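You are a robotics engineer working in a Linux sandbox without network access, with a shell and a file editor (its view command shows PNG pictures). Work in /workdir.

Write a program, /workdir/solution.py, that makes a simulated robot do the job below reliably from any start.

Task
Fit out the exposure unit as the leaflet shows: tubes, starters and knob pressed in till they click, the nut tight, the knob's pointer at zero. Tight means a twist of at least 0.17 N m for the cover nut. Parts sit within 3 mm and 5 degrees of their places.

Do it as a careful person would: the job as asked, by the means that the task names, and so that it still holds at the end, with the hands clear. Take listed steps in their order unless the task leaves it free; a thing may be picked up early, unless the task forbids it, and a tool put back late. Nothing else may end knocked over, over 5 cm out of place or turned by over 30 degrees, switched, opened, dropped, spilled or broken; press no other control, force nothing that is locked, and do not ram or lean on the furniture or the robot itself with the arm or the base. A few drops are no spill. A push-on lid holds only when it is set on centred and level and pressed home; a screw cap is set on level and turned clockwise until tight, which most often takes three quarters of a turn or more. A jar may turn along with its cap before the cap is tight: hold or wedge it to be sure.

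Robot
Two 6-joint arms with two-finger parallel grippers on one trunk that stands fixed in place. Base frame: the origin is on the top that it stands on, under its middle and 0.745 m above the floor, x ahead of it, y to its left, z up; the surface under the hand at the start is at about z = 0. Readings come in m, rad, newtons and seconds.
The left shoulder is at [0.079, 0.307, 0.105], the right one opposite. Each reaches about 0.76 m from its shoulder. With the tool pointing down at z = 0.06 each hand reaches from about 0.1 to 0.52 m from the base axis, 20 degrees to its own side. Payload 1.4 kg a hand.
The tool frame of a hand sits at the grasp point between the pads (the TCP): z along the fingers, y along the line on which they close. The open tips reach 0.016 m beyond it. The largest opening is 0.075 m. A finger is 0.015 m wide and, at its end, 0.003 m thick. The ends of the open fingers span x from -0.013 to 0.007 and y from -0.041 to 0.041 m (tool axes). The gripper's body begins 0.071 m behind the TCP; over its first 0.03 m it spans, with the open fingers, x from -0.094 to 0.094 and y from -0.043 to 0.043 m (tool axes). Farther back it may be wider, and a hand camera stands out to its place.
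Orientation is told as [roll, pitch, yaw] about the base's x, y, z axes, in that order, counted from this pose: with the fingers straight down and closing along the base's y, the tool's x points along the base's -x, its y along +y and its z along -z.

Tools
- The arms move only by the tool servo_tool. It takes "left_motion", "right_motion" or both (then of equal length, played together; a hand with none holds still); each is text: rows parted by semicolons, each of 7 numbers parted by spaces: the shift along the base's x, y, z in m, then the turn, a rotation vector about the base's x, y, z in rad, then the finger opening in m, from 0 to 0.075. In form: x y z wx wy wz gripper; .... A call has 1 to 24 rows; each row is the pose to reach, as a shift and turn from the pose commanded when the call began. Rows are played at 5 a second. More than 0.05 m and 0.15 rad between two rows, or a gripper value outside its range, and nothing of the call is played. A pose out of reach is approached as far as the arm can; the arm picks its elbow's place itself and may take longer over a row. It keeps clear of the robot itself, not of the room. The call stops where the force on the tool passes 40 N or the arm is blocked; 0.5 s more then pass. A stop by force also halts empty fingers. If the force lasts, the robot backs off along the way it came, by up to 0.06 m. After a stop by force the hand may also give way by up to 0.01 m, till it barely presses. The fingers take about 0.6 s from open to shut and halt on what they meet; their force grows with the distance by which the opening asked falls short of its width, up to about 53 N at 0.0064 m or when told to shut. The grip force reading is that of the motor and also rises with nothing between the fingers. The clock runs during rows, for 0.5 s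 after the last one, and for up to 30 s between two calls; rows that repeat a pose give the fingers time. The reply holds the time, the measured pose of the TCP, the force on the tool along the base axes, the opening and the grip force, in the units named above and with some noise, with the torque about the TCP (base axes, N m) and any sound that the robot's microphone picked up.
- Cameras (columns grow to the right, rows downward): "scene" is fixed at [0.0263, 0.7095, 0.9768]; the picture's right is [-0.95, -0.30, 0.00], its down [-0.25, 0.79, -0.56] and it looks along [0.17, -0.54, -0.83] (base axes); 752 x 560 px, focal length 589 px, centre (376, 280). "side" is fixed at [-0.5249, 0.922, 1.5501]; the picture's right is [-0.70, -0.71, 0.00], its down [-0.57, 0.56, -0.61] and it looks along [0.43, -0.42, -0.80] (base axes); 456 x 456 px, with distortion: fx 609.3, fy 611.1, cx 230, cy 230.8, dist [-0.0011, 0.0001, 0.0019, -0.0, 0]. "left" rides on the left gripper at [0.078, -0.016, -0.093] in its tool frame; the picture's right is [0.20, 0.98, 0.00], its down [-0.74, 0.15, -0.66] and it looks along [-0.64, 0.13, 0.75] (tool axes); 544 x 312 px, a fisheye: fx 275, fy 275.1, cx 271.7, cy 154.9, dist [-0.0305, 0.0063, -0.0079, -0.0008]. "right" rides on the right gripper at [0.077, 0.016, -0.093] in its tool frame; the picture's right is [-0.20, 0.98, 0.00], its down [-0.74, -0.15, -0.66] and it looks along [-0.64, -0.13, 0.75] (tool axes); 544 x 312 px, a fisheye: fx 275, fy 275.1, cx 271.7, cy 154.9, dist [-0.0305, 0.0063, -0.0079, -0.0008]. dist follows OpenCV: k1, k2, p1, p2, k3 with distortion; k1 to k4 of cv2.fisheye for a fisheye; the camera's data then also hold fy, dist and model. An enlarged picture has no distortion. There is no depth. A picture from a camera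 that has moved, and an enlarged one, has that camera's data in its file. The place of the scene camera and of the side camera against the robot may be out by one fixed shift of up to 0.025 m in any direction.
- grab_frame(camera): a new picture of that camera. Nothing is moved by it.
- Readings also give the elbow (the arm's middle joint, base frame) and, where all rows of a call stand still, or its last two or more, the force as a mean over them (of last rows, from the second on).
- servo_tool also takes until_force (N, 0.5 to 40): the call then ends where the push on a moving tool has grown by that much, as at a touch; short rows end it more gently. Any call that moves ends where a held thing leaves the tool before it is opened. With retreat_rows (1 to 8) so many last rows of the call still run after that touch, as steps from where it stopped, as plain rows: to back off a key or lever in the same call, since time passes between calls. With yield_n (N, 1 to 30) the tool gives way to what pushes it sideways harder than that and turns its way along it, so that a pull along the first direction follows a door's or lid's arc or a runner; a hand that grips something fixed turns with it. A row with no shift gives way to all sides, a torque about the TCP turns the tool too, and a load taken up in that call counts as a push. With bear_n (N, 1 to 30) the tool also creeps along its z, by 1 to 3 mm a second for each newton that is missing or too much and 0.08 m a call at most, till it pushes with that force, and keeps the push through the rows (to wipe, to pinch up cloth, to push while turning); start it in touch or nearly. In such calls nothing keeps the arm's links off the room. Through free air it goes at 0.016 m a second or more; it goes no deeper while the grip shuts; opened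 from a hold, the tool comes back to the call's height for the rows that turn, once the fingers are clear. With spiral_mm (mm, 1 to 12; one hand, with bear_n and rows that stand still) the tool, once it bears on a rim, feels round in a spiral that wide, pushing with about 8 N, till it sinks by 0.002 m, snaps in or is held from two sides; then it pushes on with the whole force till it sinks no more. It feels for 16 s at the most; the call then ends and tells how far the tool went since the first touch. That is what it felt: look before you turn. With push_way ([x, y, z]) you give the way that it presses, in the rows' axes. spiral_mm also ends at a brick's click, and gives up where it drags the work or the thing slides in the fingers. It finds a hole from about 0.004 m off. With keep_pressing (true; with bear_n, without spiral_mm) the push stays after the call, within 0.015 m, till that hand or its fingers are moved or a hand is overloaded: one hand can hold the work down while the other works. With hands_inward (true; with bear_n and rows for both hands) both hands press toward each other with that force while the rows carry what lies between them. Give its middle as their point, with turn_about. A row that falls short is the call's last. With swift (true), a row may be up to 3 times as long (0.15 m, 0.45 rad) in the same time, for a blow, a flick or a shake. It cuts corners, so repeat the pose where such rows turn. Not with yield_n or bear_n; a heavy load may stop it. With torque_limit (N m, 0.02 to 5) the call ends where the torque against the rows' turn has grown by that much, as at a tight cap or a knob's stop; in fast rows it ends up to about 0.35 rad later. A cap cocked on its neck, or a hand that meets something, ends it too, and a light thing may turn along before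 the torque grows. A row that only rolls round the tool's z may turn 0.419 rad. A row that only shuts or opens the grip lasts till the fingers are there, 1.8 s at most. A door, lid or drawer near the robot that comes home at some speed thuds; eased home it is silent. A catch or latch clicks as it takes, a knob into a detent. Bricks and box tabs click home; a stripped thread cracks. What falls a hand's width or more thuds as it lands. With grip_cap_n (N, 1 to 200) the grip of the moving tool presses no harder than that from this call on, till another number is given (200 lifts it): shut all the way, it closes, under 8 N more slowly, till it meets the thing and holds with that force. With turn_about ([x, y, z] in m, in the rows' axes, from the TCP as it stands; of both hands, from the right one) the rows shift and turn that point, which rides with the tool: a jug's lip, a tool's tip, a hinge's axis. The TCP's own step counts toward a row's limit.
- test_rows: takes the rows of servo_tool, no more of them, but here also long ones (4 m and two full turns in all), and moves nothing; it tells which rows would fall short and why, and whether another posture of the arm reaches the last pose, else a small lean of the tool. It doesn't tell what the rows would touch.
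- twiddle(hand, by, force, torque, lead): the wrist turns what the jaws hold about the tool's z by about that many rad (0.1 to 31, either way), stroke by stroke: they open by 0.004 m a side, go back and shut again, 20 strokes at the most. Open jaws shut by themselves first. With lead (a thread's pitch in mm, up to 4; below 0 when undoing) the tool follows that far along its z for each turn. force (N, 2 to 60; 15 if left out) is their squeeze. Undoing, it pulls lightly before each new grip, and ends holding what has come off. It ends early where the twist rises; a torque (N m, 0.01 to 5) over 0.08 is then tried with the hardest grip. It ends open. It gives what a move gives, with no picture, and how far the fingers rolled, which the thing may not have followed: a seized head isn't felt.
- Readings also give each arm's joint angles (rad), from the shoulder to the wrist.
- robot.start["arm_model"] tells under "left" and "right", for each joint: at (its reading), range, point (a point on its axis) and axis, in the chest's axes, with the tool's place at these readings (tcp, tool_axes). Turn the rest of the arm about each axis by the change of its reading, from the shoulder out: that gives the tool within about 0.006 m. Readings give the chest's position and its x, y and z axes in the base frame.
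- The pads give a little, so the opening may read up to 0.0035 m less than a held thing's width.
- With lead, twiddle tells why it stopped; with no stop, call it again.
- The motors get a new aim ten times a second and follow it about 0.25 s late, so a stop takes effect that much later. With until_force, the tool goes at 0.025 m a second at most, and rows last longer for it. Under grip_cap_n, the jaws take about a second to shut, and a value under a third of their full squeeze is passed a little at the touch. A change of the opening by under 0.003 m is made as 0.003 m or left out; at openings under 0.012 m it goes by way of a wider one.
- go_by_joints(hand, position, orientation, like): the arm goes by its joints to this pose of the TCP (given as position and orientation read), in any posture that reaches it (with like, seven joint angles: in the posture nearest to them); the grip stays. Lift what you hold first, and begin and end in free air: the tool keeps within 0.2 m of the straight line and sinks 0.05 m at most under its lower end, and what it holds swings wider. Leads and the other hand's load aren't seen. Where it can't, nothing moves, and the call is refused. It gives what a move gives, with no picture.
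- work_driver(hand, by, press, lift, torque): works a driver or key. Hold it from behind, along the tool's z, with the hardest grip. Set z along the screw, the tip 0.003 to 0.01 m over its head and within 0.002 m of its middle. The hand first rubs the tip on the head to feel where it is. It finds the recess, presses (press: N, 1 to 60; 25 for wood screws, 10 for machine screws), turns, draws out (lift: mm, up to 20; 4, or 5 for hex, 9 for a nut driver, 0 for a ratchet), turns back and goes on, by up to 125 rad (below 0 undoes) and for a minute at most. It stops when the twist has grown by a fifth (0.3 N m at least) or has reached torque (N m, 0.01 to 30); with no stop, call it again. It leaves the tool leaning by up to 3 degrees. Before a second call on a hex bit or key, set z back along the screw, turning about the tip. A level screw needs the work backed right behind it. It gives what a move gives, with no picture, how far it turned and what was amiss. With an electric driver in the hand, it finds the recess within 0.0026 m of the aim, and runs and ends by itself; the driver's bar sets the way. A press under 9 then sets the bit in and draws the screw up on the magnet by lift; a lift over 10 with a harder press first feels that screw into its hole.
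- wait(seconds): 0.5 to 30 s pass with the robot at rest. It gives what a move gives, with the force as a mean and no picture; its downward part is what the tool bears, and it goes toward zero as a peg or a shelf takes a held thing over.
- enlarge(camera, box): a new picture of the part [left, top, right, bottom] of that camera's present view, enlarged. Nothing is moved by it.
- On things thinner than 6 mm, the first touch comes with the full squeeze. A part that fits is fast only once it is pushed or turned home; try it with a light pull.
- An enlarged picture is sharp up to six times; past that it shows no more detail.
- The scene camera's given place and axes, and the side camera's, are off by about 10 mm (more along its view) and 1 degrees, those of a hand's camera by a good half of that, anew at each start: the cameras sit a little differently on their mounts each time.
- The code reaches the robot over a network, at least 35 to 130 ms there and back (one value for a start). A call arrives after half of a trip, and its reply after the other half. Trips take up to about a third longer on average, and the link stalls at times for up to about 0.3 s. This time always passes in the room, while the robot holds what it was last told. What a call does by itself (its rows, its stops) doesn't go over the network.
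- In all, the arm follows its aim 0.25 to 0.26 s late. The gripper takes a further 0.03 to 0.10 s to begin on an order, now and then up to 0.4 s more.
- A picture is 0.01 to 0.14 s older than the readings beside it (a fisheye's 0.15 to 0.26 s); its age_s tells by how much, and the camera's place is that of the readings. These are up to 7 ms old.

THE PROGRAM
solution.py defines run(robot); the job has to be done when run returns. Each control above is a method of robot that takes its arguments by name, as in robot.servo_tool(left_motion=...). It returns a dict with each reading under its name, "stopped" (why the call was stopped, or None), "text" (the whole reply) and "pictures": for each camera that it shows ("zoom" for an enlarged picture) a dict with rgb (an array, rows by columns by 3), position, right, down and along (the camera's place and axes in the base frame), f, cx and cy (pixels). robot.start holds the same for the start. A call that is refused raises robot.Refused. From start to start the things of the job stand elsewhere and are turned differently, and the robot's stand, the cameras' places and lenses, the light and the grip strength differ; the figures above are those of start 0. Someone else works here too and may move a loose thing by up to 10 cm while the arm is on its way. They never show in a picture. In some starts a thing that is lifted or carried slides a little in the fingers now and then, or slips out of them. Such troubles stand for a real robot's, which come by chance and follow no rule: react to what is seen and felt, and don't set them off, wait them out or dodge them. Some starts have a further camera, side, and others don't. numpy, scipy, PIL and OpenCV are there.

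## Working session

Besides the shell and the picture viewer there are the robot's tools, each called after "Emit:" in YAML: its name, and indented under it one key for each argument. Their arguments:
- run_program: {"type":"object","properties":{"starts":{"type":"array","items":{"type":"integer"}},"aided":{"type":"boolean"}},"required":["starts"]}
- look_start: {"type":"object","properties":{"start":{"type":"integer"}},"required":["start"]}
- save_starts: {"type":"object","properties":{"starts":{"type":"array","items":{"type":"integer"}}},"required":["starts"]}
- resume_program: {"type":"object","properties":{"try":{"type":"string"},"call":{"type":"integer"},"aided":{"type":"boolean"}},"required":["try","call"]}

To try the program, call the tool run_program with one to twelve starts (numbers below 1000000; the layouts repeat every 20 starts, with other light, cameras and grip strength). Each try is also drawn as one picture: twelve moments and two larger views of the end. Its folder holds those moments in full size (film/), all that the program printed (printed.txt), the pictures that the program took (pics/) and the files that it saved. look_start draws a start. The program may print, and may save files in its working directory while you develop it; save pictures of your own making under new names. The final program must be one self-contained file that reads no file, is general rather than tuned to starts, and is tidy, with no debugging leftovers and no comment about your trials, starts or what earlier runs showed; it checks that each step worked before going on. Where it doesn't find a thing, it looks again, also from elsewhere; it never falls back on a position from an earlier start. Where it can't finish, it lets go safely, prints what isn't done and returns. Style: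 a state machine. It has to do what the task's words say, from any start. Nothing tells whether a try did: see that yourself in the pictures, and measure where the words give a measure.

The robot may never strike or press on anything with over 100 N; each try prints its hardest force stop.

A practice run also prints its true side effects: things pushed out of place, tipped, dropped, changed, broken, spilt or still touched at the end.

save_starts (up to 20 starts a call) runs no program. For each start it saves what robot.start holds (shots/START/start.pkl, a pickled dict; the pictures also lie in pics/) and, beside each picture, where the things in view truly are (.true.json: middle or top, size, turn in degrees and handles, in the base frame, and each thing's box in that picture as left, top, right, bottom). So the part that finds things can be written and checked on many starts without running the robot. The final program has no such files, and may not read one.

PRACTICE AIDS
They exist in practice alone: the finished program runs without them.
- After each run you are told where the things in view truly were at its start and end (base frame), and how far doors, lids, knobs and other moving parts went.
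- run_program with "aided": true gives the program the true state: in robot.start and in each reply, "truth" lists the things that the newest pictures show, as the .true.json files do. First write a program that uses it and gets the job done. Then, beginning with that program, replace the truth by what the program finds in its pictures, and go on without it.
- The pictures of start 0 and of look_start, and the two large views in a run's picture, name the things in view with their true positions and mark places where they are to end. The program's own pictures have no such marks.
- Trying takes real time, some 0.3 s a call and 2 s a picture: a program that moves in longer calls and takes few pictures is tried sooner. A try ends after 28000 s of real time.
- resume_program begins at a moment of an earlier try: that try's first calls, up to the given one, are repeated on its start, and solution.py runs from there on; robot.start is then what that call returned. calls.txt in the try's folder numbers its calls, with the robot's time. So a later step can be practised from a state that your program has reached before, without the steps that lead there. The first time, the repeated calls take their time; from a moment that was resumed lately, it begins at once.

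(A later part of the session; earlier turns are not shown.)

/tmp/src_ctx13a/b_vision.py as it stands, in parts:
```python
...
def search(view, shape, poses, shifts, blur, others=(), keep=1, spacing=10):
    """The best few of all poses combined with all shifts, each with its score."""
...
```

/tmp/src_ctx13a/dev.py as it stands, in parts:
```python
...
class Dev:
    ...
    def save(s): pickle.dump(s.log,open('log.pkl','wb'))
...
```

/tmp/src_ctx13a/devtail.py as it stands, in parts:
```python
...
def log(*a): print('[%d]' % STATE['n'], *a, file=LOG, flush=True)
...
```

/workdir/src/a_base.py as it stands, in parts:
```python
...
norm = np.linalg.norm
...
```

```bash
cd /workdir; grep -v "  fit" runs/023_start103/log.txt | awk '/STATE fetch.* nut/{f=1} f' | head -70 | cut -c1-230
```

```text
[419] STATE fetch t 860 cpu 151 nut right cost 15.8 (-213.5 -289.7 2.8) -> (-77.6 -412.6 11.8) grip (10.8 0.0 0.7) z [ 0.0307 -0.2056 -0.9781]
[423]   fingers right (np.float64(0.035199999999999995),) width 0.0349 0.1 moved (-0.1 1.6 0.0)(0.0 0.3 -0.0)
[424]   slide right (2.1 -0.8 -29.8)(-0.4 0.0 0.4) left (-1.2 -0.5 1.5)(0.2 0.3 -0.0) F [-0.8  0.1  1.8]
[426]   slide right (-2.6 -0.9 -18.0)(0.1 0.4 -0.0) left (1.2 0.4 -0.6)(0.0 0.1 -0.2) F [0.2 0.1 0.5]
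[426]   home right (1.2 0.5 -0.6)(0.0 0.1 -0.2) -> (1.2 0.5 -0.6)(0.0 0.1 -0.2) in 0
[427]   fingers right (0, 200) width 0.0213 55.5 moved (-0.0 0.4 -0.1)(0.1 0.0 -0.0)
[428]   slide right (0.0 0.0 45.0)(0.0 0.0 0.0) left (-1.5 0.4 0.1)(0.1 -0.1 0.1) F [ 0.2  0.1 -1.9]
[429]   HOLD  grip (0.5 -0.0 1.7)(0.1 0.0 0.0) truth-est (-0.4 0.8 -1.3) yaw 85.0 tilt 90
[429] STATE shift t 882 cpu 155
[434]   slide right (0.7 1.6 -22.9)(0.2 0.0 -0.2) left (0.9 -1.3 0.2)(-0.3 0.3 -0.3) F [ 0.  -1.   0.9]
[435]   GROPE  F [0.5 0.3 4.7]
[437]   fingers right (0.033299999999999996,) width 0.0333 0.0 moved (-0.0 0.3 0.2)(0.0 -0.1 0.0)
[438] STATE choose t 903 cpu 157
[438] STATE fetch t 903 cpu 160 nut right cost 7.8 (-76.9 -411.2 11.8) -> (-117.7 -229.5 8.9) grip (-8.8 0.0 9.6) z [ 0.7146  0.0821 -0.6947]
[442]   fingers right (0.075,) width 0.0750 0.0 moved (0.3 -0.0 0.3)(0.1 0.0 -0.4)
[444]   fingers right (np.float64(0.035199999999999995),) width 0.0349 0.0 moved (0.1 0.0 0.3)(-0.0 0.1 -0.1)
[445]   slide right (-1.4 0.5 -34.4)(0.7 0.2 -0.1) left (0.0 0.2 -0.6)(0.2 0.1 0.1) F [0.2 0.1 0.7]
[447]   slide right (-1.3 0.0 -21.9)(0.6 0.4 -0.0) left (0.7 -0.2 -0.7)(0.2 -0.0 -0.1) F [-0.4  0.6  1.4]
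[447]   home right (0.7 -0.2 -0.6)(0.2 -0.0 -0.1) -> (0.7 -0.2 -0.6)(0.2 -0.0 -0.1) in 0
[448]   fingers right (0, 200) width 0.0213 56.4 moved (0.2 0.2 -0.0)(0.3 -0.3 -0.1)
[449]   slide right (0.0 0.0 45.0)(0.0 0.0 0.0) left (0.4 -1.2 1.2)(-0.1 -0.3 -0.2) F [ 0.8  0.9 -2.1]
[450]   HOLD  grip (2.2 -0.0 -0.7)(0.0 2.1 0.0) truth-est (-0.3 1.7 -2.4) yaw -172.0 tilt 90
[450] STATE shift t 929 cpu 163
[451]   TEXT servo_tool {} stopped in row 21 (right hand): the held thing left the tool; the commanded pose is now the measured one ['stopped in row 21 (right hand): the held thing left the tool; the commanded pose is now the meas
[451] TROUBLE Trouble('the right arm was stopped: stopped in row 21 (right hand): the held thing left the tool; the commanded pose is now the measured one')
[451] STATE recover t 935 cpu 163
[453]   fingers right (0.012,) width 0.0120 0.0 moved (0.5 -0.6 0.1)(0.0 -0.0 -0.2)
[454] STATE take_bearings t 940 cpu 163
[457]   fingers left (0.075,) width 0.0750 0.1 moved (0.2 -0.0 0.1)(-0.0 0.0 -0.1)
[457]  LOOK (0.0 0.0 30.0) left
[458] STATE survey t 948 cpu 164
[462]   fingers right (0.075,) width 0.0748 0.0 moved (0.2 0.4 0.2)(-0.2 0.1 0.4)
[462]  LOOK (-88.0 -312.8 10.0) right
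[464]   LEADS [('nut', '(-55.7 -322.2)')]
[465]  LOOK (-55.7 -322.2 10.0) right
[467]  NOTE nut (-53.1 -319.6 8.0) up -1.00 sup 0.75 shown 1.00 truth-est (-3.9 -2.4 -0.0) yaw 26.0 tilt 180
[467] STATE choose t 965 cpu 168
[467] TROUBLE Trouble('no way was found to grip the nut')
[467] STATE recover t 965 cpu 171
[467] STATE take_bearings t 965 cpu 171
[470]  LOOK (0.0 0.0 30.0) left
[471] STATE survey t 982 cpu 172
[474]  LOOK (-53.1 -319.6 10.0) right
[476]  NOTE nut (-52.1 -320.5 8.0) up -1.00 sup 0.83 shown 1.00 truth-est (-4.9 -1.5 -0.0) yaw 26.0 tilt 180
[476] STATE choose t 992 cpu 173
[476] TROUBLE Trouble('no way was found to grip the nut')
[476] STATE recover t 992 cpu 176
[476] STATE take_bearings t 992 cpu 176
[478]  LOOK (0.0 0.0 30.0) left
[479] STATE survey t 1004 cpu 177
[481]  LOOK (-52.1 -320.5 10.0) right
[483]  NOTE nut (-53.0 -321.2 8.0) up -1.00 sup 0.75 shown 1.00 truth-est (-4.0 -0.8 -0.0) yaw 26.0 tilt 180
[483] STATE choose t 1011 cpu 178
[483] TROUBLE Trouble('no way was found to grip the nut')
[483] STATE recover t 1011 cpu 181
[483] STATE take_bearings t 1011 cpu 181
[485]  LOOK (0.0 0.0 30.0) left
[486] STATE survey t 1023 cpu 181
[487]  LOOK (-53.0 -321.2 10.0) left
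[489]  NOTE nut (-58.6 -322.4 8.0) up -1.00 sup 0.77 shown 1.00 truth-est (1.6 0.4 -0.0) yaw 26.0 tilt 180
[489] STATE choose t 1027 cpu 183
[489] TROUBLE Trouble('no way was found to grip the nut')
[489] STATE recover t 1027 cpu 186
[489] STATE take_bearings t 1027 cpu 186
[491]  LOOK (0.0 0.0 30.0) left
[492] STATE survey t 1039 cpu 187
[494]  LOOK (-58.6 -322.4 10.0) right
[496]  NOTE nut (-51.8 -319.9 8.0) up -1.00 sup 0.79 shown 1.00 truth-est (-5.2 -2.1 -0.0) yaw 26.0 tilt 180
[496] STATE choose t 1048 cpu 189
[496] TROUBLE Trouble('no way was found to grip the nut')
```

```bash
cd /workdir; grep "^\[39[2-6]\]" runs/023_start113/log.txt | cut -c1-220; ls runs/023_start113 | grep f039; ls runs/023_start113/pics | grep "^39"; echo; grep -v "  fit\|slide\|fingers" runs/023_start108/log.txt | awk '/STATE fetch.* nut/{f=1} f' | grep -v "STATE \(recover\|take_b\|survey\)" | head -120 | cut -c1-200
```

```text
[392]   fit f0392_115_unit sup 0.69 n 661 moved (-0.1 0.1 0.1)(-0.0 -0.0 0.0) pri (0.4 0.2 0.3) post (0.2 0.1 0.2)
[392]   fit f0392_116_starter sup 0.65 n 93 moved (1.0 -0.2 -0.1)(0.0 -0.8 -0.0) pri (1.0 0.3 1.0) post (0.2 0.1 0.2)
[392]   HOLD (-2.3 0.9 45.3)(-0.3 0.4 -0.0) grip (-1.9 0.2 0.1)(-0.0 0.5 0.0) truth-est (-0.7 0.1 1.2) yaw 171.0 tilt 1
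[393]   slide right (6.1 -3.3 -32.3)(6.3 10.0 -0.0) left (0.4 -0.6 -0.1)(0.1 -0.0 -0.2) F [-0.5 -0.2 -0.4]
[394]   fit f0394_117_unit sup 0.55 n 396 moved (0.5 -0.1 -0.3)(-0.0 -0.0 -0.0) pri (1.0 0.7 0.7) post (0.2 0.1 0.2)
[394]   fit f0394_118_starter sup 0.45 n 89 moved (0.0 -0.0 0.5)(0.1 0.6 0.0) pri (1.0 0.4 1.0) post (0.3 0.1 0.3)
[394]   HOLD (14.8 0.7 11.0)(4.8 -38.4 0.0) grip (-11.8 -0.0 12.4)(-0.0 49.2 -0.0) truth-est (-15.8 0.3 3.5) yaw 172.0 tilt 13
[396] TROUBLE LinAlgError('SVD did not converge')
[396] Traceback (most recent call last):
f0391_114_unit.jpg
f0392_115_unit.jpg
f0392_116_starter.jpg
f0394_117_unit.jpg
f0394_118_starter.jpg
391_zoom.json
391_zoom.png

[442] STATE fetch t 931 cpu 165 nut left cost 0.1 (-195.3 -225.3 9.0) -> (0.0 -122.0 67.0) grip (-2.5 0.0 11.7) z [ 0.2387 -0.1378 -0.9613]
[453]   home left (-1.8 0.3 -0.7)(-0.0 0.1 -0.2) -> (-0.2 0.3 0.5)(0.1 0.1 -0.1) in 3
[456]   HOLD (-192.3 -102.4 -10.1)(-0.5 3.6 0.0) grip (0.8 0.1 -0.7)(1.8 -1.7 -0.0) truth-est (0.3 -0.6 -0.9) yaw 157.0 tilt 4
[456] STATE seat t 958 cpu 167
[457]   TEXT servo_tool {} stopped in row 6 (left hand): the held thing left the tool; the commanded pose is now the measured one ['stopped in row 6 (left hand): the held thing left the tool; the comm
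[457] TROUBLE Trouble('the left arm was stopped: stopped in row 6 (left hand): the held thing left the tool; the commanded pose is now the measured one')
[462]  LOOK (0.0 0.0 30.0) left
[464]  LOOK (-93.7 -191.4 10.0) left
[466]   LEADS [('nut', '(-129.5 -204.1)')]
[470]  LOOK (-129.5 -204.1 10.0) right
[472]   LEADS [('nut', '(-126.6 -207.2)')]
[475]  LOOK (-40.0 -110.0 10.0) left
[477]   LEADS [('nut', '(-129.3 -203.5)')]
[479]  LOOK (-40.0 -330.0 10.0) right
[482]  LOOK (-250.0 -110.0 10.0) left
[484]   LEADS [('nut', '(-130.6 -204.7)')]
[485]  LOOK (-250.0 -330.0 10.0) left
[487]   LEADS [('nut', '(-131.4 -205.0)')]
[489]  LOOK (-131.4 -205.0 10.0) right
[491]   LEADS [('nut', '(-129.8 -209.3)')]
[492]  LOOK (150.0 -110.0 10.0) right
[494]  LOOK (150.0 -330.0 10.0) right
[497]  LOOK (-40.0 110.0 10.0) left
[500]  LOOK (-250.0 110.0 10.0) right
[502]  LOOK (-40.0 -550.0 10.0) right
[505]  LOOK (150.0 110.0 10.0) left
[506]  LOOK (-250.0 -550.0 10.0) None
[508]  LOOK (150.0 -550.0 10.0) right
[512]  LOOK (-40.0 330.0 10.0) left
[515]  LOOK (-250.0 330.0 10.0) left
[518]  LOOK (150.0 330.0 10.0) left
[521]  LOOK (-40.0 550.0 10.0) left
[524]  LOOK (-250.0 550.0 10.0) left
[527]  LOOK (150.0 550.0 10.0) left
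[528] STATE choose t 1131 cpu 185
[528] TROUBLE Trouble('no nut was found')
[529]  LOOK (0.0 0.0 30.0) left
[532]  LOOK (-93.7 -191.4 10.0) right
[534]   LEADS [('nut', '(-128.0 -207.5)')]
[535]  LOOK (-128.0 -207.5 10.0) right
[537]   LEADS [('nut', '(-128.9 -208.3)')]
[538]  LOOK (-40.0 -110.0 10.0) right
[540]   LEADS [('nut', '(-126.5 -206.6)')]
[541]  LOOK (-40.0 -330.0 10.0) right
[543]  LOOK (-250.0 -110.0 10.0) right
[545]  NOTE nut (-128.3 -207.1 11.8) up 0.00 sup 0.54 shown 1.00 truth-est (1.3 0.1 -1.8) yaw 158.0 tilt 50
[545] STATE choose t 1162 cpu 192
[545] STATE fetch t 1162 cpu 195 nut right cost 15.5 (-128.3 -207.1 11.8) -> (28.3 -415.1 11.8) grip (10.2 6.4 0.0) z [ 0.5266 -0.0593 -0.848 ]
[548] TROUBLE Trouble('the nut is not where it was')
[551]  LOOK (0.0 0.0 30.0) left
[553]  LOOK (-128.3 -207.1 10.0) left
[555]   LEADS [('nut', '(-131.0 -204.8)')]
[556]  LOOK (-131.0 -204.8 10.0) left
[558]   LEADS [('nut', '(-131.0 -204.7)')]
[559]  LOOK (-40.0 -110.0 10.0) left
[561]  NOTE nut (-129.0 -206.3 11.8) up 0.00 sup 0.58 shown 1.00 truth-est (2.0 -0.7 -1.8) yaw 158.0 tilt 50
[561] STATE choose t 1197 cpu 200
[561] STATE fetch t 1197 cpu 203 nut right cost 11.3 (-129.0 -206.3 11.8) -> (-149.0 -228.8 9.6) grip (-9.5 0.0 8.5) z [ 0.6763  0.2451 -0.6947]
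[565] TROUBLE Trouble('the nut is not where it was')
[568]  LOOK (0.0 0.0 30.0) left
[570]  LOOK (-129.0 -206.3 10.0) left
[572]   LEADS [('nut', '(-128.6 -206.3)')]
[574]  LOOK (-128.6 -206.3 10.0) right
[576]   LEADS [('nut', '(-129.4 -206.8)')]
[577]  LOOK (-40.0 -110.0 10.0) right
[579]   LEADS [('nut', '(-120.0 -206.7)')]
[580]  LOOK (-40.0 -330.0 10.0) right
[584]  LOOK (-250.0 -110.0 10.0) left
[586]   LEADS [('nut', '(-133.7 -204.0)')]
[587]  LOOK (-250.0 -330.0 10.0) left
[589]   LEADS [('nut', '(-127.8 -205.3)')]
[592]  LOOK (150.0 -110.0 10.0) right
[594]  LOOK (150.0 -330.0 10.0) right
[598]  LOOK (-40.0 110.0 10.0) left
[602]  LOOK (-250.0 110.0 10.0) right
[605]  LOOK (-40.0 -550.0 10.0) right
[607]  NOTE nut (-124.8 -197.2 8.0) up -1.00 sup 0.51 shown 1.00 truth-est (-2.2 -9.8 2.0) yaw 158.0 tilt 50
[607] STATE choose t 1306 cpu 215
[607] TROUBLE Trouble('no way was found to grip the nut')
[610]  LOOK (0.0 0.0 30.0) left
[614]  LOOK (-124.8 -197.2 10.0) right
[616]   LEADS [('nut', '(-128.8 -210.9)')]
[617]  LOOK (-128.8 -210.9 10.0) right
[619]   LEADS [('nut', '(-127.7 -207.1)')]
[620]  LOOK (-40.0 -110.0 10.0) right
[625]  LOOK (-250.0 -110.0 10.0) left
[627]   LEADS [('nut', '(-128.1 -200.9)')]
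[631]  LOOK (-40.0 -330.0 10.0) right
[635]  LOOK (-250.0 -330.0 10.0) left
[637]  LOOK (150.0 -110.0 10.0) left
[639]   LEADS [('nut', '(-130.2 -196.2)')]
[642]  LOOK (150.0 -330.0 10.0) right
[645]  LOOK (-40.0 110.0 10.0) left
[648]  LOOK (-250.0 110.0 10.0) right
[650]  LOOK (-40.0 -550.0 10.0) right
[651]  LOOK (-250.0 -550.0 10.0) None
[653]  LOOK (150.0 110.0 10.0) left
[656]  LOOK (150.0 -550.0 10.0) right
[659]  LOOK (-40.0 330.0 10.0) left
[662]  LOOK (-250.0 330.0 10.0) left
[666]  LOOK (150.0 330.0 10.0) left
[669]  LOOK (-40.0 550.0 10.0) left
[671]  LOOK (-250.0 550.0 10.0) left
[673]  LOOK (150.0 550.0 10.0) left
[674] STATE choose t 1477 cpu 231
[674] TROUBLE Trouble('no nut was found')
[675]  LOOK (0.0 0.0 30.0) left
[677]  LOOK (-124.8 -197.2 10.0) left
[679]   LEADS [('nut', '(-129.4 -206.0)')]
[681]  LOOK (-129.4 -206.0 10.0) right
[683]   LEADS [('nut', '(-128.1 -208.2)')]
[684]  LOOK (-40.0 -110.0 10.0) right
[687]  LOOK (-250.0 -110.0 10.0) left
[690]  LOOK (-40.0 -330.0 10.0) right
[692]   LEADS [('nut', '(-128.3 -208.9)')]
[695]  LOOK (-250.0 -330.0 10.0) left
[697]   LEADS [('nut', '(-131.2 -205.7)')]
[700]  LOOK (150.0 -110.0 10.0) right
[702]  LOOK (150.0 -330.0 10.0) right
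[705]  LOOK (-40.0 110.0 10.0) left
```

```bash
cd /workdir; cat mont.py | head -30; cat ck.py; cat rp.py; python3 - <<'EOF'
from PIL import Image
import glob
fs=['runs/023_start113/f0392_116_starter.jpg','runs/023_start113/f0394_118_starter.jpg']
ims=[Image.open(f).resize((560,560)) for f in fs]
z=sorted(glob.glob('runs/023_start108/pics/46[56]_*.png')+glob.glob('runs/023_start108/pics/47[12]_zoom.png')); print(z)
z=[f for f in z if 'zoom' in f][:2]
ims+=[Image.open(f).convert('RGB').resize((280,280)) for f in z]
M=Image.new('RGB',(1400,560))
M.paste(ims[0],(0,0));M.paste(ims[1],(560,0))
for k,i in enumerate(ims[2:]): M.paste(i,(1120,280*k))
M.save('/tmp/v1.png')
EOF
```

```text
import sys
from PIL import Image, ImageDraw
def mont(files, out, cols=2, scale=1.0, label=True):
    ims=[Image.open(f).convert('RGB') for f in files]
    ims=[i.resize((int(i.width*scale),int(i.height*scale)),Image.LANCZOS) for i in ims]
    w=max(i.width for i in ims); h=max(i.height for i in ims)
    rows=(len(ims)+cols-1)//cols
    M=Image.new('RGB',(w*cols,h*rows))
    for k,i in enumerate(ims):
        M.paste(i,((k%cols)*w,(k//cols)*h))
        if label: ImageDraw.Draw(M).text(((k%cols)*w+3,(k//cols)*h+3),files[k].split('/')[-1],fill=(255,255,0))
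    M.save(out)
if __name__=='__main__':
    mont(sys.argv[4:],sys.argv[1],int(sys.argv[2]),float(sys.argv[3]))
# offline: load a checkpoint with the present sources
import pickle, sys, glob, json, time, os
exec(''.join(open(f).read()+'\n\n' for f in sorted(glob.glob('/workdir/src/[a-z]_*.py'))))
from PIL import Image
np.set_printoptions(precision=4, suppress=True, linewidth=200)
SHARED = {('kind', i): k for i, k in enumerate(KINDS)}
SHARED.update({('seat', i, j): x for i, k in enumerate(KINDS) for j, x in enumerate(k.seats)})
def load_ck(path, robot=None):
    class U(pickle.Unpickler):
        def persistent_load(s, k): return robot if k == ('robot',) else globals()[k[1]] if k[0] == 'cls' else SHARED[k]
    return U(open(path, 'rb')).load()
def pic(f,g=1.0):
    d=json.load(open(f[:-4]+'.json')); d['rgb']=np.array(Image.open(f).convert('RGB')); return View(d,g)
class _R: pass
def gains_of(run,name,memo={}):
    if (run,name) not in memo:
        r=_R(); r.start=pickle.load(open('/workdir/shots/%d/start.pkl'%int(run.split('start')[-1]),'rb')); memo[run,name]=Arm(r,name,[]).gains
    return memo[run,name]
def frames(run,last=10**9):
    return [k+1 for k,l in enumerate([l.split() for l in open(f'{run}/calls.txt') if l[0].isdigit()]) if l[3]=='grab_frame' and k<last]
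def overlay(view, bodies, others=(), r=0):
    im = view.rgb.copy()
    for sh, T, col in bodies:
        o = Outline(view, sh, T, others, 4)
        for u, v in view.project(apply(T, o.P)): cv2.circle(im, (int(round(u)), int(round(v))), r, col, -1)
    return im
def view_at(run, n, job):
    """the grab_frame picture of call n with the calibration of job"""
    calls=[l.split() for l in open(f'{run}/calls.txt') if l[0].isdigit()]
    k=sum(c[3]=='grab_frame' for c in calls[:n]); assert calls[n-1][3]=='grab_frame', calls[n-1]
    files=sorted([f for f in glob.glob(f'{run}/pics/*.png') if f.endswith(('left.png','right.png')) and not os.path.basename(f).startswith('000')],key=lambda f:int(os.path.basename(f).split('_')[0]))
    f=files[k-1]; a=job.arms[f.endswith('right.png')]
    tr=[e for e in pickle.load(open(f'{run}/trace.pkl','rb')) if e['name']==a.name]
    e=[e for e in tr if e['n']<n][-1]; nx=[e for e in tr if e['n']>n]
    a.q=e['q']; a.aim=nx[0]['aim0'] if nx else a.q.copy(); a.load=e['load']; a.width=float(re.search(a.name+r'_grip_width: (\S+)',e['text']).group(1))
    v=pic(f,a.gains if hasattr(a,"gains") else gains_of(run,a.name)); v.T=a.lens.T=a.tool@a.mount; v.cover=[(hand_shape(a.width,slack=0.001),a.tool)]
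    return a,v
# replay a recorded run with the program that made it; HOOK file is exec'd in its namespace first
import sys, os, pickle, glob, json, re, ast
import numpy as np
from PIL import Image
class End(BaseException): pass
class Replay:
    class Refused(Exception): pass
    def __init__(s, run, last=10**9):
        s.run = run; s.start = pickle.load(open('/workdir/shots/%d/start.pkl' % int(run.split('start')[-1]), 'rb'))
        s.trace = {e['n']: e for e in pickle.load(open(run + '/trace.pkl', 'rb'))}
        s.files = sorted([f for f in glob.glob(run + '/pics/*.png') if not os.path.basename(f).startswith('000')], key=lambda f: int(os.path.basename(f).split('_')[0]))
        s.n = s.k = 0; s.last = last; s.warned = False
        s.calls = [l.split()[3] for l in open(run + '/calls.txt') if l[0].isdigit()]
    def step(s, name):
        s.n += 1
        if s.n > s.last or s.n > len(s.calls): raise End
        if s.calls[s.n - 1] != name: print('DIVERGED', s.n, name); raise End
    def servo_tool(s, **kw):
        s.step('servo_tool')
        if s.n not in s.trace: raise s.Refused('refused')
        e = s.trace[s.n]; r = dict(text=e['text'], stopped=e['stopped'])
        if kw != e['kw'] and not s.warned: print('differs from', s.n); s.warned = True
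        for l in e['text'].split('\n'):
            k, _, v = l.partition(': ')
            try: r[k] = ast.literal_eval(v)
            except Exception: pass
        return r
    def test_rows(s, **kw):
        s.step('test_rows'); l = [l for l in open(s.run + '/log.txt') if l.startswith('[%d]   TEXT test_rows' % s.n)]
        return dict(text=l[0], stopped=None)
    def pic(s, name):
        s.step(name); f = s.files[s.k]; s.k += 1
        d = json.load(open(f[:-4] + '.json')); d['rgb'] = np.array(Image.open(f).convert('RGB'))
        return dict(text='', stopped=None, pictures={f[:-4].split('_')[-1]: d})
    def grab_frame(s, **kw): return s.pic('grab_frame')
    def enlarge(s, **kw): return s.pic('enlarge')
if __name__ == '__main__':
    run = os.path.abspath(sys.argv[1]); hook = open(sys.argv[2]).read(); last = int(sys.argv[3]) if len(sys.argv) > 3 else 10**9
    out = '/tmp/rp/' + os.path.basename(run); os.makedirs(out, exist_ok=True); os.chdir(out)
    ns = dict(__name__='__main__', RUN=run); exec(open(run + '/solution.py').read(), ns); exec(hook, ns)
    try: ns['run'](Replay(run, last))
    except End: pass
[]
```

View /tmp/v1.png

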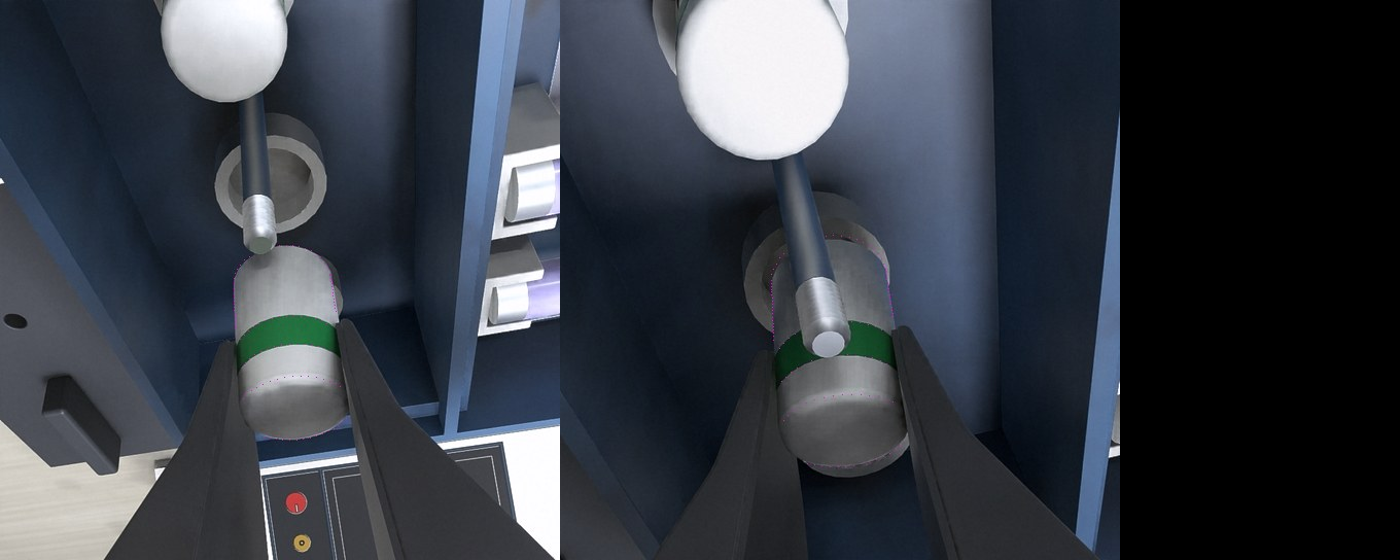

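```bash
cd /workdir; python3 - <<'EOF'
import re,glob,numpy as np
for f in sorted(glob.glob('runs/0(19|20|23)*/log.txt'.replace('(19|20|23)','[12][903]'))):
    if not re.search(r'runs/0(19|20|23)_',f): continue
    kind=None; prev=None
    for l in open(f):
        m=re.search(r'STATE fetch t \d+ cpu \d+ (.+?) (left|right)',l)
        if m: kind=m.group(1); prev=np.zeros(6); k=0
        m=re.search(r'HOLD .*grip \((.*?)\)\((.*?)\) (.*)',l)
        if m:
            g=np.array((m.group(1)+' '+m.group(2)).split(),float); d=g-prev; prev=g; k+=1
            if np.linalg.norm(d[:3])>4.5 or np.linalg.norm(d[3:])>7:
                print(f[5:-8],l.split()[0],kind,'look',k,'d',d.round(0),m.group(3))
EOF
```

```text
019_start0 [668] pane look 3 d [-0. 12.  6. -1.  1.  1.] truth-est (1.0 -15.3 -4.6) yaw 90.0 tilt 2
019_start1 [291] starter look 1 d [-3.  0. -1. -0. 17. -0.] truth-est (0.7 1.6 1.9) yaw 135.0 tilt 90
019_start1 [428] starter look 1 d [  3.  -0.  -1.   0. -10.   0.] truth-est (-0.6 -0.0 2.2) yaw -154.0 tilt 90
019_start18 [226] starter look 1 d [-3.  0. -2. -0. 12.  0.] truth-est (-0.8 2.1 1.8) yaw -89.0 tilt 90
020_start0 [432] starter look 1 d [  3.  -0.  -1.   0. -10.   0.] truth-est (-0.9 0.6 2.7) yaw 57.0 tilt 91
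020_start12 [202] tube look 2 d [-1.  0. -7.  0.  1.  0.] truth-est (0.4 -0.1 0.3) yaw 90.0 tilt 9
020_start16 [298] starter look 1 d [-3.  0. -1. -0. 12.  0.] truth-est (1.0 -1.2 2.0) yaw 178.0 tilt 91
020_start16 [356] starter look 1 d [-5.  0.  1. -0. 29.  0.] truth-est (0.6 -0.1 4.9) yaw -89.0 tilt 91
020_start19 [310] starter look 1 d [-4.  0. -1. -0. 18. -0.] truth-est (0.1 1.3 3.4) yaw 165.0 tilt 90
020_start6 [407] starter look 1 d [-7.  0. 11.  0. 33.  0.] truth-est (3.3 3.6 11.9) yaw 136.0 tilt 90
020_start7 [331] starter look 1 d [-3.  0.  1. -0. 10.  0.] truth-est (0.6 3.4 1.0) yaw 18.0 tilt 90
020_start7 [666] pane look 4 d [ 0. -0.  5. -0. -2.  0.] truth-est (1.2 -0.1 -2.4) yaw 90.0 tilt 1
020_start9 [363] starter look 1 d [-3.  0. -1. -1. 19. -0.] truth-est (1.4 -0.5 2.6) yaw -85.0 tilt 90
023_start101 [266] starter look 1 d [-2.  0.  0. -0. 16. -0.] truth-est (0.5 0.1 2.3) yaw 125.0 tilt 89
023_start103 [286] starter look 1 d [-3. -0. -1.  1. 17.  0.] truth-est (0.9 -2.1 3.9) yaw -136.0 tilt 90
023_start104 [274] starter look 1 d [-3.  0. -1. -0. 12. -0.] truth-est (0.0 0.1 1.5) yaw 101.0 tilt 90
023_start106 [414] starter look 1 d [-7.  0. 10.  0. 34.  0.] truth-est (1.3 3.2 10.3) yaw 135.0 tilt 90
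023_start113 [394] starter look 3 d [-10.  -0.  12.   0.  49.  -0.] truth-est (-15.8 0.3 3.5) yaw 172.0 tilt 13
023_start116 [360] starter look 1 d [  2.  -0.   1.  -0. -15.   0.] truth-est (2.7 -0.4 2.4) yaw 146.0 tilt 91
```

```bash
cd /workdir; grep -v "  fit\|slide\|fingers\|LOOK\|LEADS" runs/023_start108/log.txt | awk '/^\[705\]/{f=1} /^\[7[1-9]/{f=1} f' | grep -v "STATE \(recover\|take_b\|survey\)" | head -40 | cut -c1-200; grep -n "TROUBLE" -B8 runs/023_start116/log.txt | grep -v "  fit\|fingers" | cut -c1-200 | tail -24
```

```text
[72]   home right (0.4 0.5 -2.0)(0.0 0.2 -0.0) -> (1.5 -0.8 0.4)(-0.6 -0.7 -0.6) in 4
[75]   HOLD (87.5 -472.5 41.0)(-0.1 0.2 -16.9) grip (-0.2 0.5 0.4)(0.7 0.1 0.2) truth-est (-1.5 3.5 -2.0) yaw -107.0 tilt 0
[75] STATE seat t 212 cpu 75
[81]   HOLD (3.4 1.6 74.2)(0.5 -1.0 0.3) grip (-0.0 0.5 0.7)(0.8 0.0 0.1) truth-est (-0.4 0.4 -0.2) yaw -90.0 tilt 1
[83]   HOLD (3.7 1.9 61.3)(0.2 -4.1 -0.2) grip (-0.1 0.6 0.3)(0.8 -0.4 0.3) truth-est (0.3 1.1 -1.3) yaw -90.0 tilt 5
[86]   GROPE (-0.6 -1.0 1.3)(-0.0 0.5 -0.0) F [4.2 4.5 0.9]
[86] STATE release t 249 cpu 81
[89] STATE check t 253 cpu 81
[91]   SITS True reflector truth-est (-1.0 1.0 0.0) yaw -90.0 tilt 0
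[91]  RESULT reflector truth-est (-1.0 1.0 0.0) yaw -90.0 tilt 0
[91] STATE choose t 253 cpu 81
[91] STATE fetch t 253 cpu 82 tube left cost 0.4 (-56.4 327.5 19.1) -> (-29.0 41.0 27.7) grip (9.0 0.0 0.0) z [ 0.1494 -0.     -0.9888]
[100]   home left (-1.5 2.7 0.0)(-0.3 -0.0 0.5) -> (-0.1 -0.1 0.1)(0.6 0.6 -0.6) in 2
[103]   HOLD (-29.1 288.9 36.2)(-0.4 -0.0 0.4) grip (-0.4 -0.1 -0.0)(0.5 -0.6 -0.0) truth-est (-0.9 -2.9 -1.9) yaw -90.0 tilt 3
[103] STATE seat t 276 cpu 84
[110]   HOLD (-0.0 -1.6 39.9)(-0.4 0.0 0.2) grip (-0.1 0.1 0.1)(0.2 -1.0 0.0) truth-est (0.0 0.6 -0.6) yaw 90.0 tilt 21
[112]   HOLD (-0.3 -4.2 20.4)(-2.3 -0.0 0.4) grip (-0.4 -0.0 0.1)(0.1 -0.8 -0.0) truth-est (0.3 0.2 -0.1) yaw 90.0 tilt 21
[114]   GROPE (0.6 0.9 0.4)(0.4 0.0 -0.1) F [-0.2 -0.4  3.1]
[114] STATE press t 303 cpu 85
[115]   TEXT servo_tool {} None ['heard: snap']
[115]   PUSH 12 (1.3 0.0 1.2)(0.5 -0.0 -0.2) F [ 0.7 -1.1 17.8]
[116]   PUSH 18 (1.9 0.8 1.5)(0.8 -0.0 -0.2) F [-0.7  0.7 22.5]
[117]   PUSH 0 (0.2 -1.4 0.4)(0.4 0.0 -0.3) F [-0.3  0.1  6.3]
[117] STATE release t 308 cpu 85
[120] STATE check t 313 cpu 85
[122]   SITS True tube truth-est (-0.0 0.0 0.3) yaw 90.0 tilt 21
[122]  RESULT tube truth-est (-0.0 0.0 0.3) yaw 90.0 tilt 21
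[122] STATE choose t 313 cpu 86
[122] STATE fetch t 313 cpu 87 tube left cost 0.1 (-92.4 328.0 19.2) -> (67.0 41.0 27.7) grip (9.0 0.0 0.0) z [ 0.1494  0.     -0.9888]
[132]   home left (1.3 -0.9 -1.0)(0.1 -0.1 -0.4) -> (0.5 0.1 0.9)(0.0 0.1 -0.2) in 1
[135]   HOLD (-159.6 285.1 36.5)(-0.2 0.0 -0.3) grip (-1.3 0.1 0.2)(0.1 -0.1 0.0) truth-est (-0.4 -2.1 -1.2) yaw -90.0 tilt 2
[135] STATE seat t 338 cpu 88
[141]   HOLD (0.3 0.5 38.3)(-0.2 -0.0 0.1) grip (-1.1 -0.0 0.1)(-0.0 0.2 -0.0) truth-est (-0.3 0.5 -0.0) yaw 90.0 tilt 20
[143]   HOLD (-0.0 6.2 16.8)(2.4 0.0 -0.2) grip (-0.9 0.0 0.1)(-0.0 0.3 0.0) truth-est (0.0 -0.2 -0.5) yaw 90.0 tilt 19
[145]   GROPE (0.5 0.1 1.4)(-0.0 0.0 0.2) F [ 3.1 -2.2  0.6]
[145] STATE press t 362 cpu 90
[146]   TEXT servo_tool {} None ['heard: snap']
[146]   PUSH 12 (1.1 0.6 1.1)(0.1 -0.0 -0.1) F [ 2.5 -1.8 10.9]
[147]   PUSH 18 (1.9 1.6 1.3)(0.3 0.0 -0.1) F [ 2.  -1.  16.8]
[148]   PUSH 0 (0.2 0.1 1.2)(-0.5 0.0 -0.1) F [ 0.7 -0.8 -1.1]
406-[403]   SITS True starter truth-est (0.0 0.0 0.5) yaw -178.0 tilt 0
407-[403]  RESULT starter truth-est (0.0 0.0 0.5) yaw -178.0 tilt 0
408-[403] STATE choose t 899 cpu 172
409-[403] STATE fetch t 899 cpu 174 starter right cost 14.0 (-93.0 -420.6 10.6) -> (-163.3 -220.3 19.6) grip (-10.6 0.0 13.0) z [-0.0333  0.8083 -0.5878]
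412:[408] TROUBLE Trouble('the starter is not where it was')
--
497-[494]   SITS True starter truth-est (0.0 0.0 0.5) yaw -178.0 tilt 0
500-[496]   SITS True starter truth-est (-0.0 0.0 0.5) yaw -58.0 tilt 0
503-[498]   SITS True starter truth-est (0.0 0.0 0.5) yaw -29.0 tilt 0
504-[498] STATE choose t 1097 cpu 204
505:[498] TROUBLE Trouble('no way was found to grip the timer cover')
--
549-[542]   slide left (4.2 -0.7 -28.1)(-0.1 -0.5 -0.2) left (0.2 2.2 -0.8)(0.3 0.2 0.3) F [-0.3 -0.7  2.5]
551-[544]   slide left (-0.6 1.6 -21.0)(-0.1 0.4 0.3) left (1.0 1.5 -0.5)(0.2 -0.0 0.0) F [-0.4  0.1  1.7]
552-[545]   home left (1.0 1.5 -0.5)(0.2 -0.0 0.0) -> (0.2 1.0 0.0)(0.2 -0.1 -0.2) in 1
554-[547]   TEXT servo_tool {} stopped in row 6 (left hand): the held thing left the tool; the commanded pose is now the measured one ['stopped in row 6 (left hand): the held thing left the tool; the 
555-[547]   slide left (0.0 0.0 45.0)(0.0 0.0 0.0) left (-1.4 -0.9 -0.1)(0.2 -0.2 -0.2) F [-0.1  0.2 -1.8]
556:[547] TROUBLE Trouble('the left arm was stopped: stopped in row 6 (left hand): the held thing left the tool; the commanded pose is now the measured one')
```

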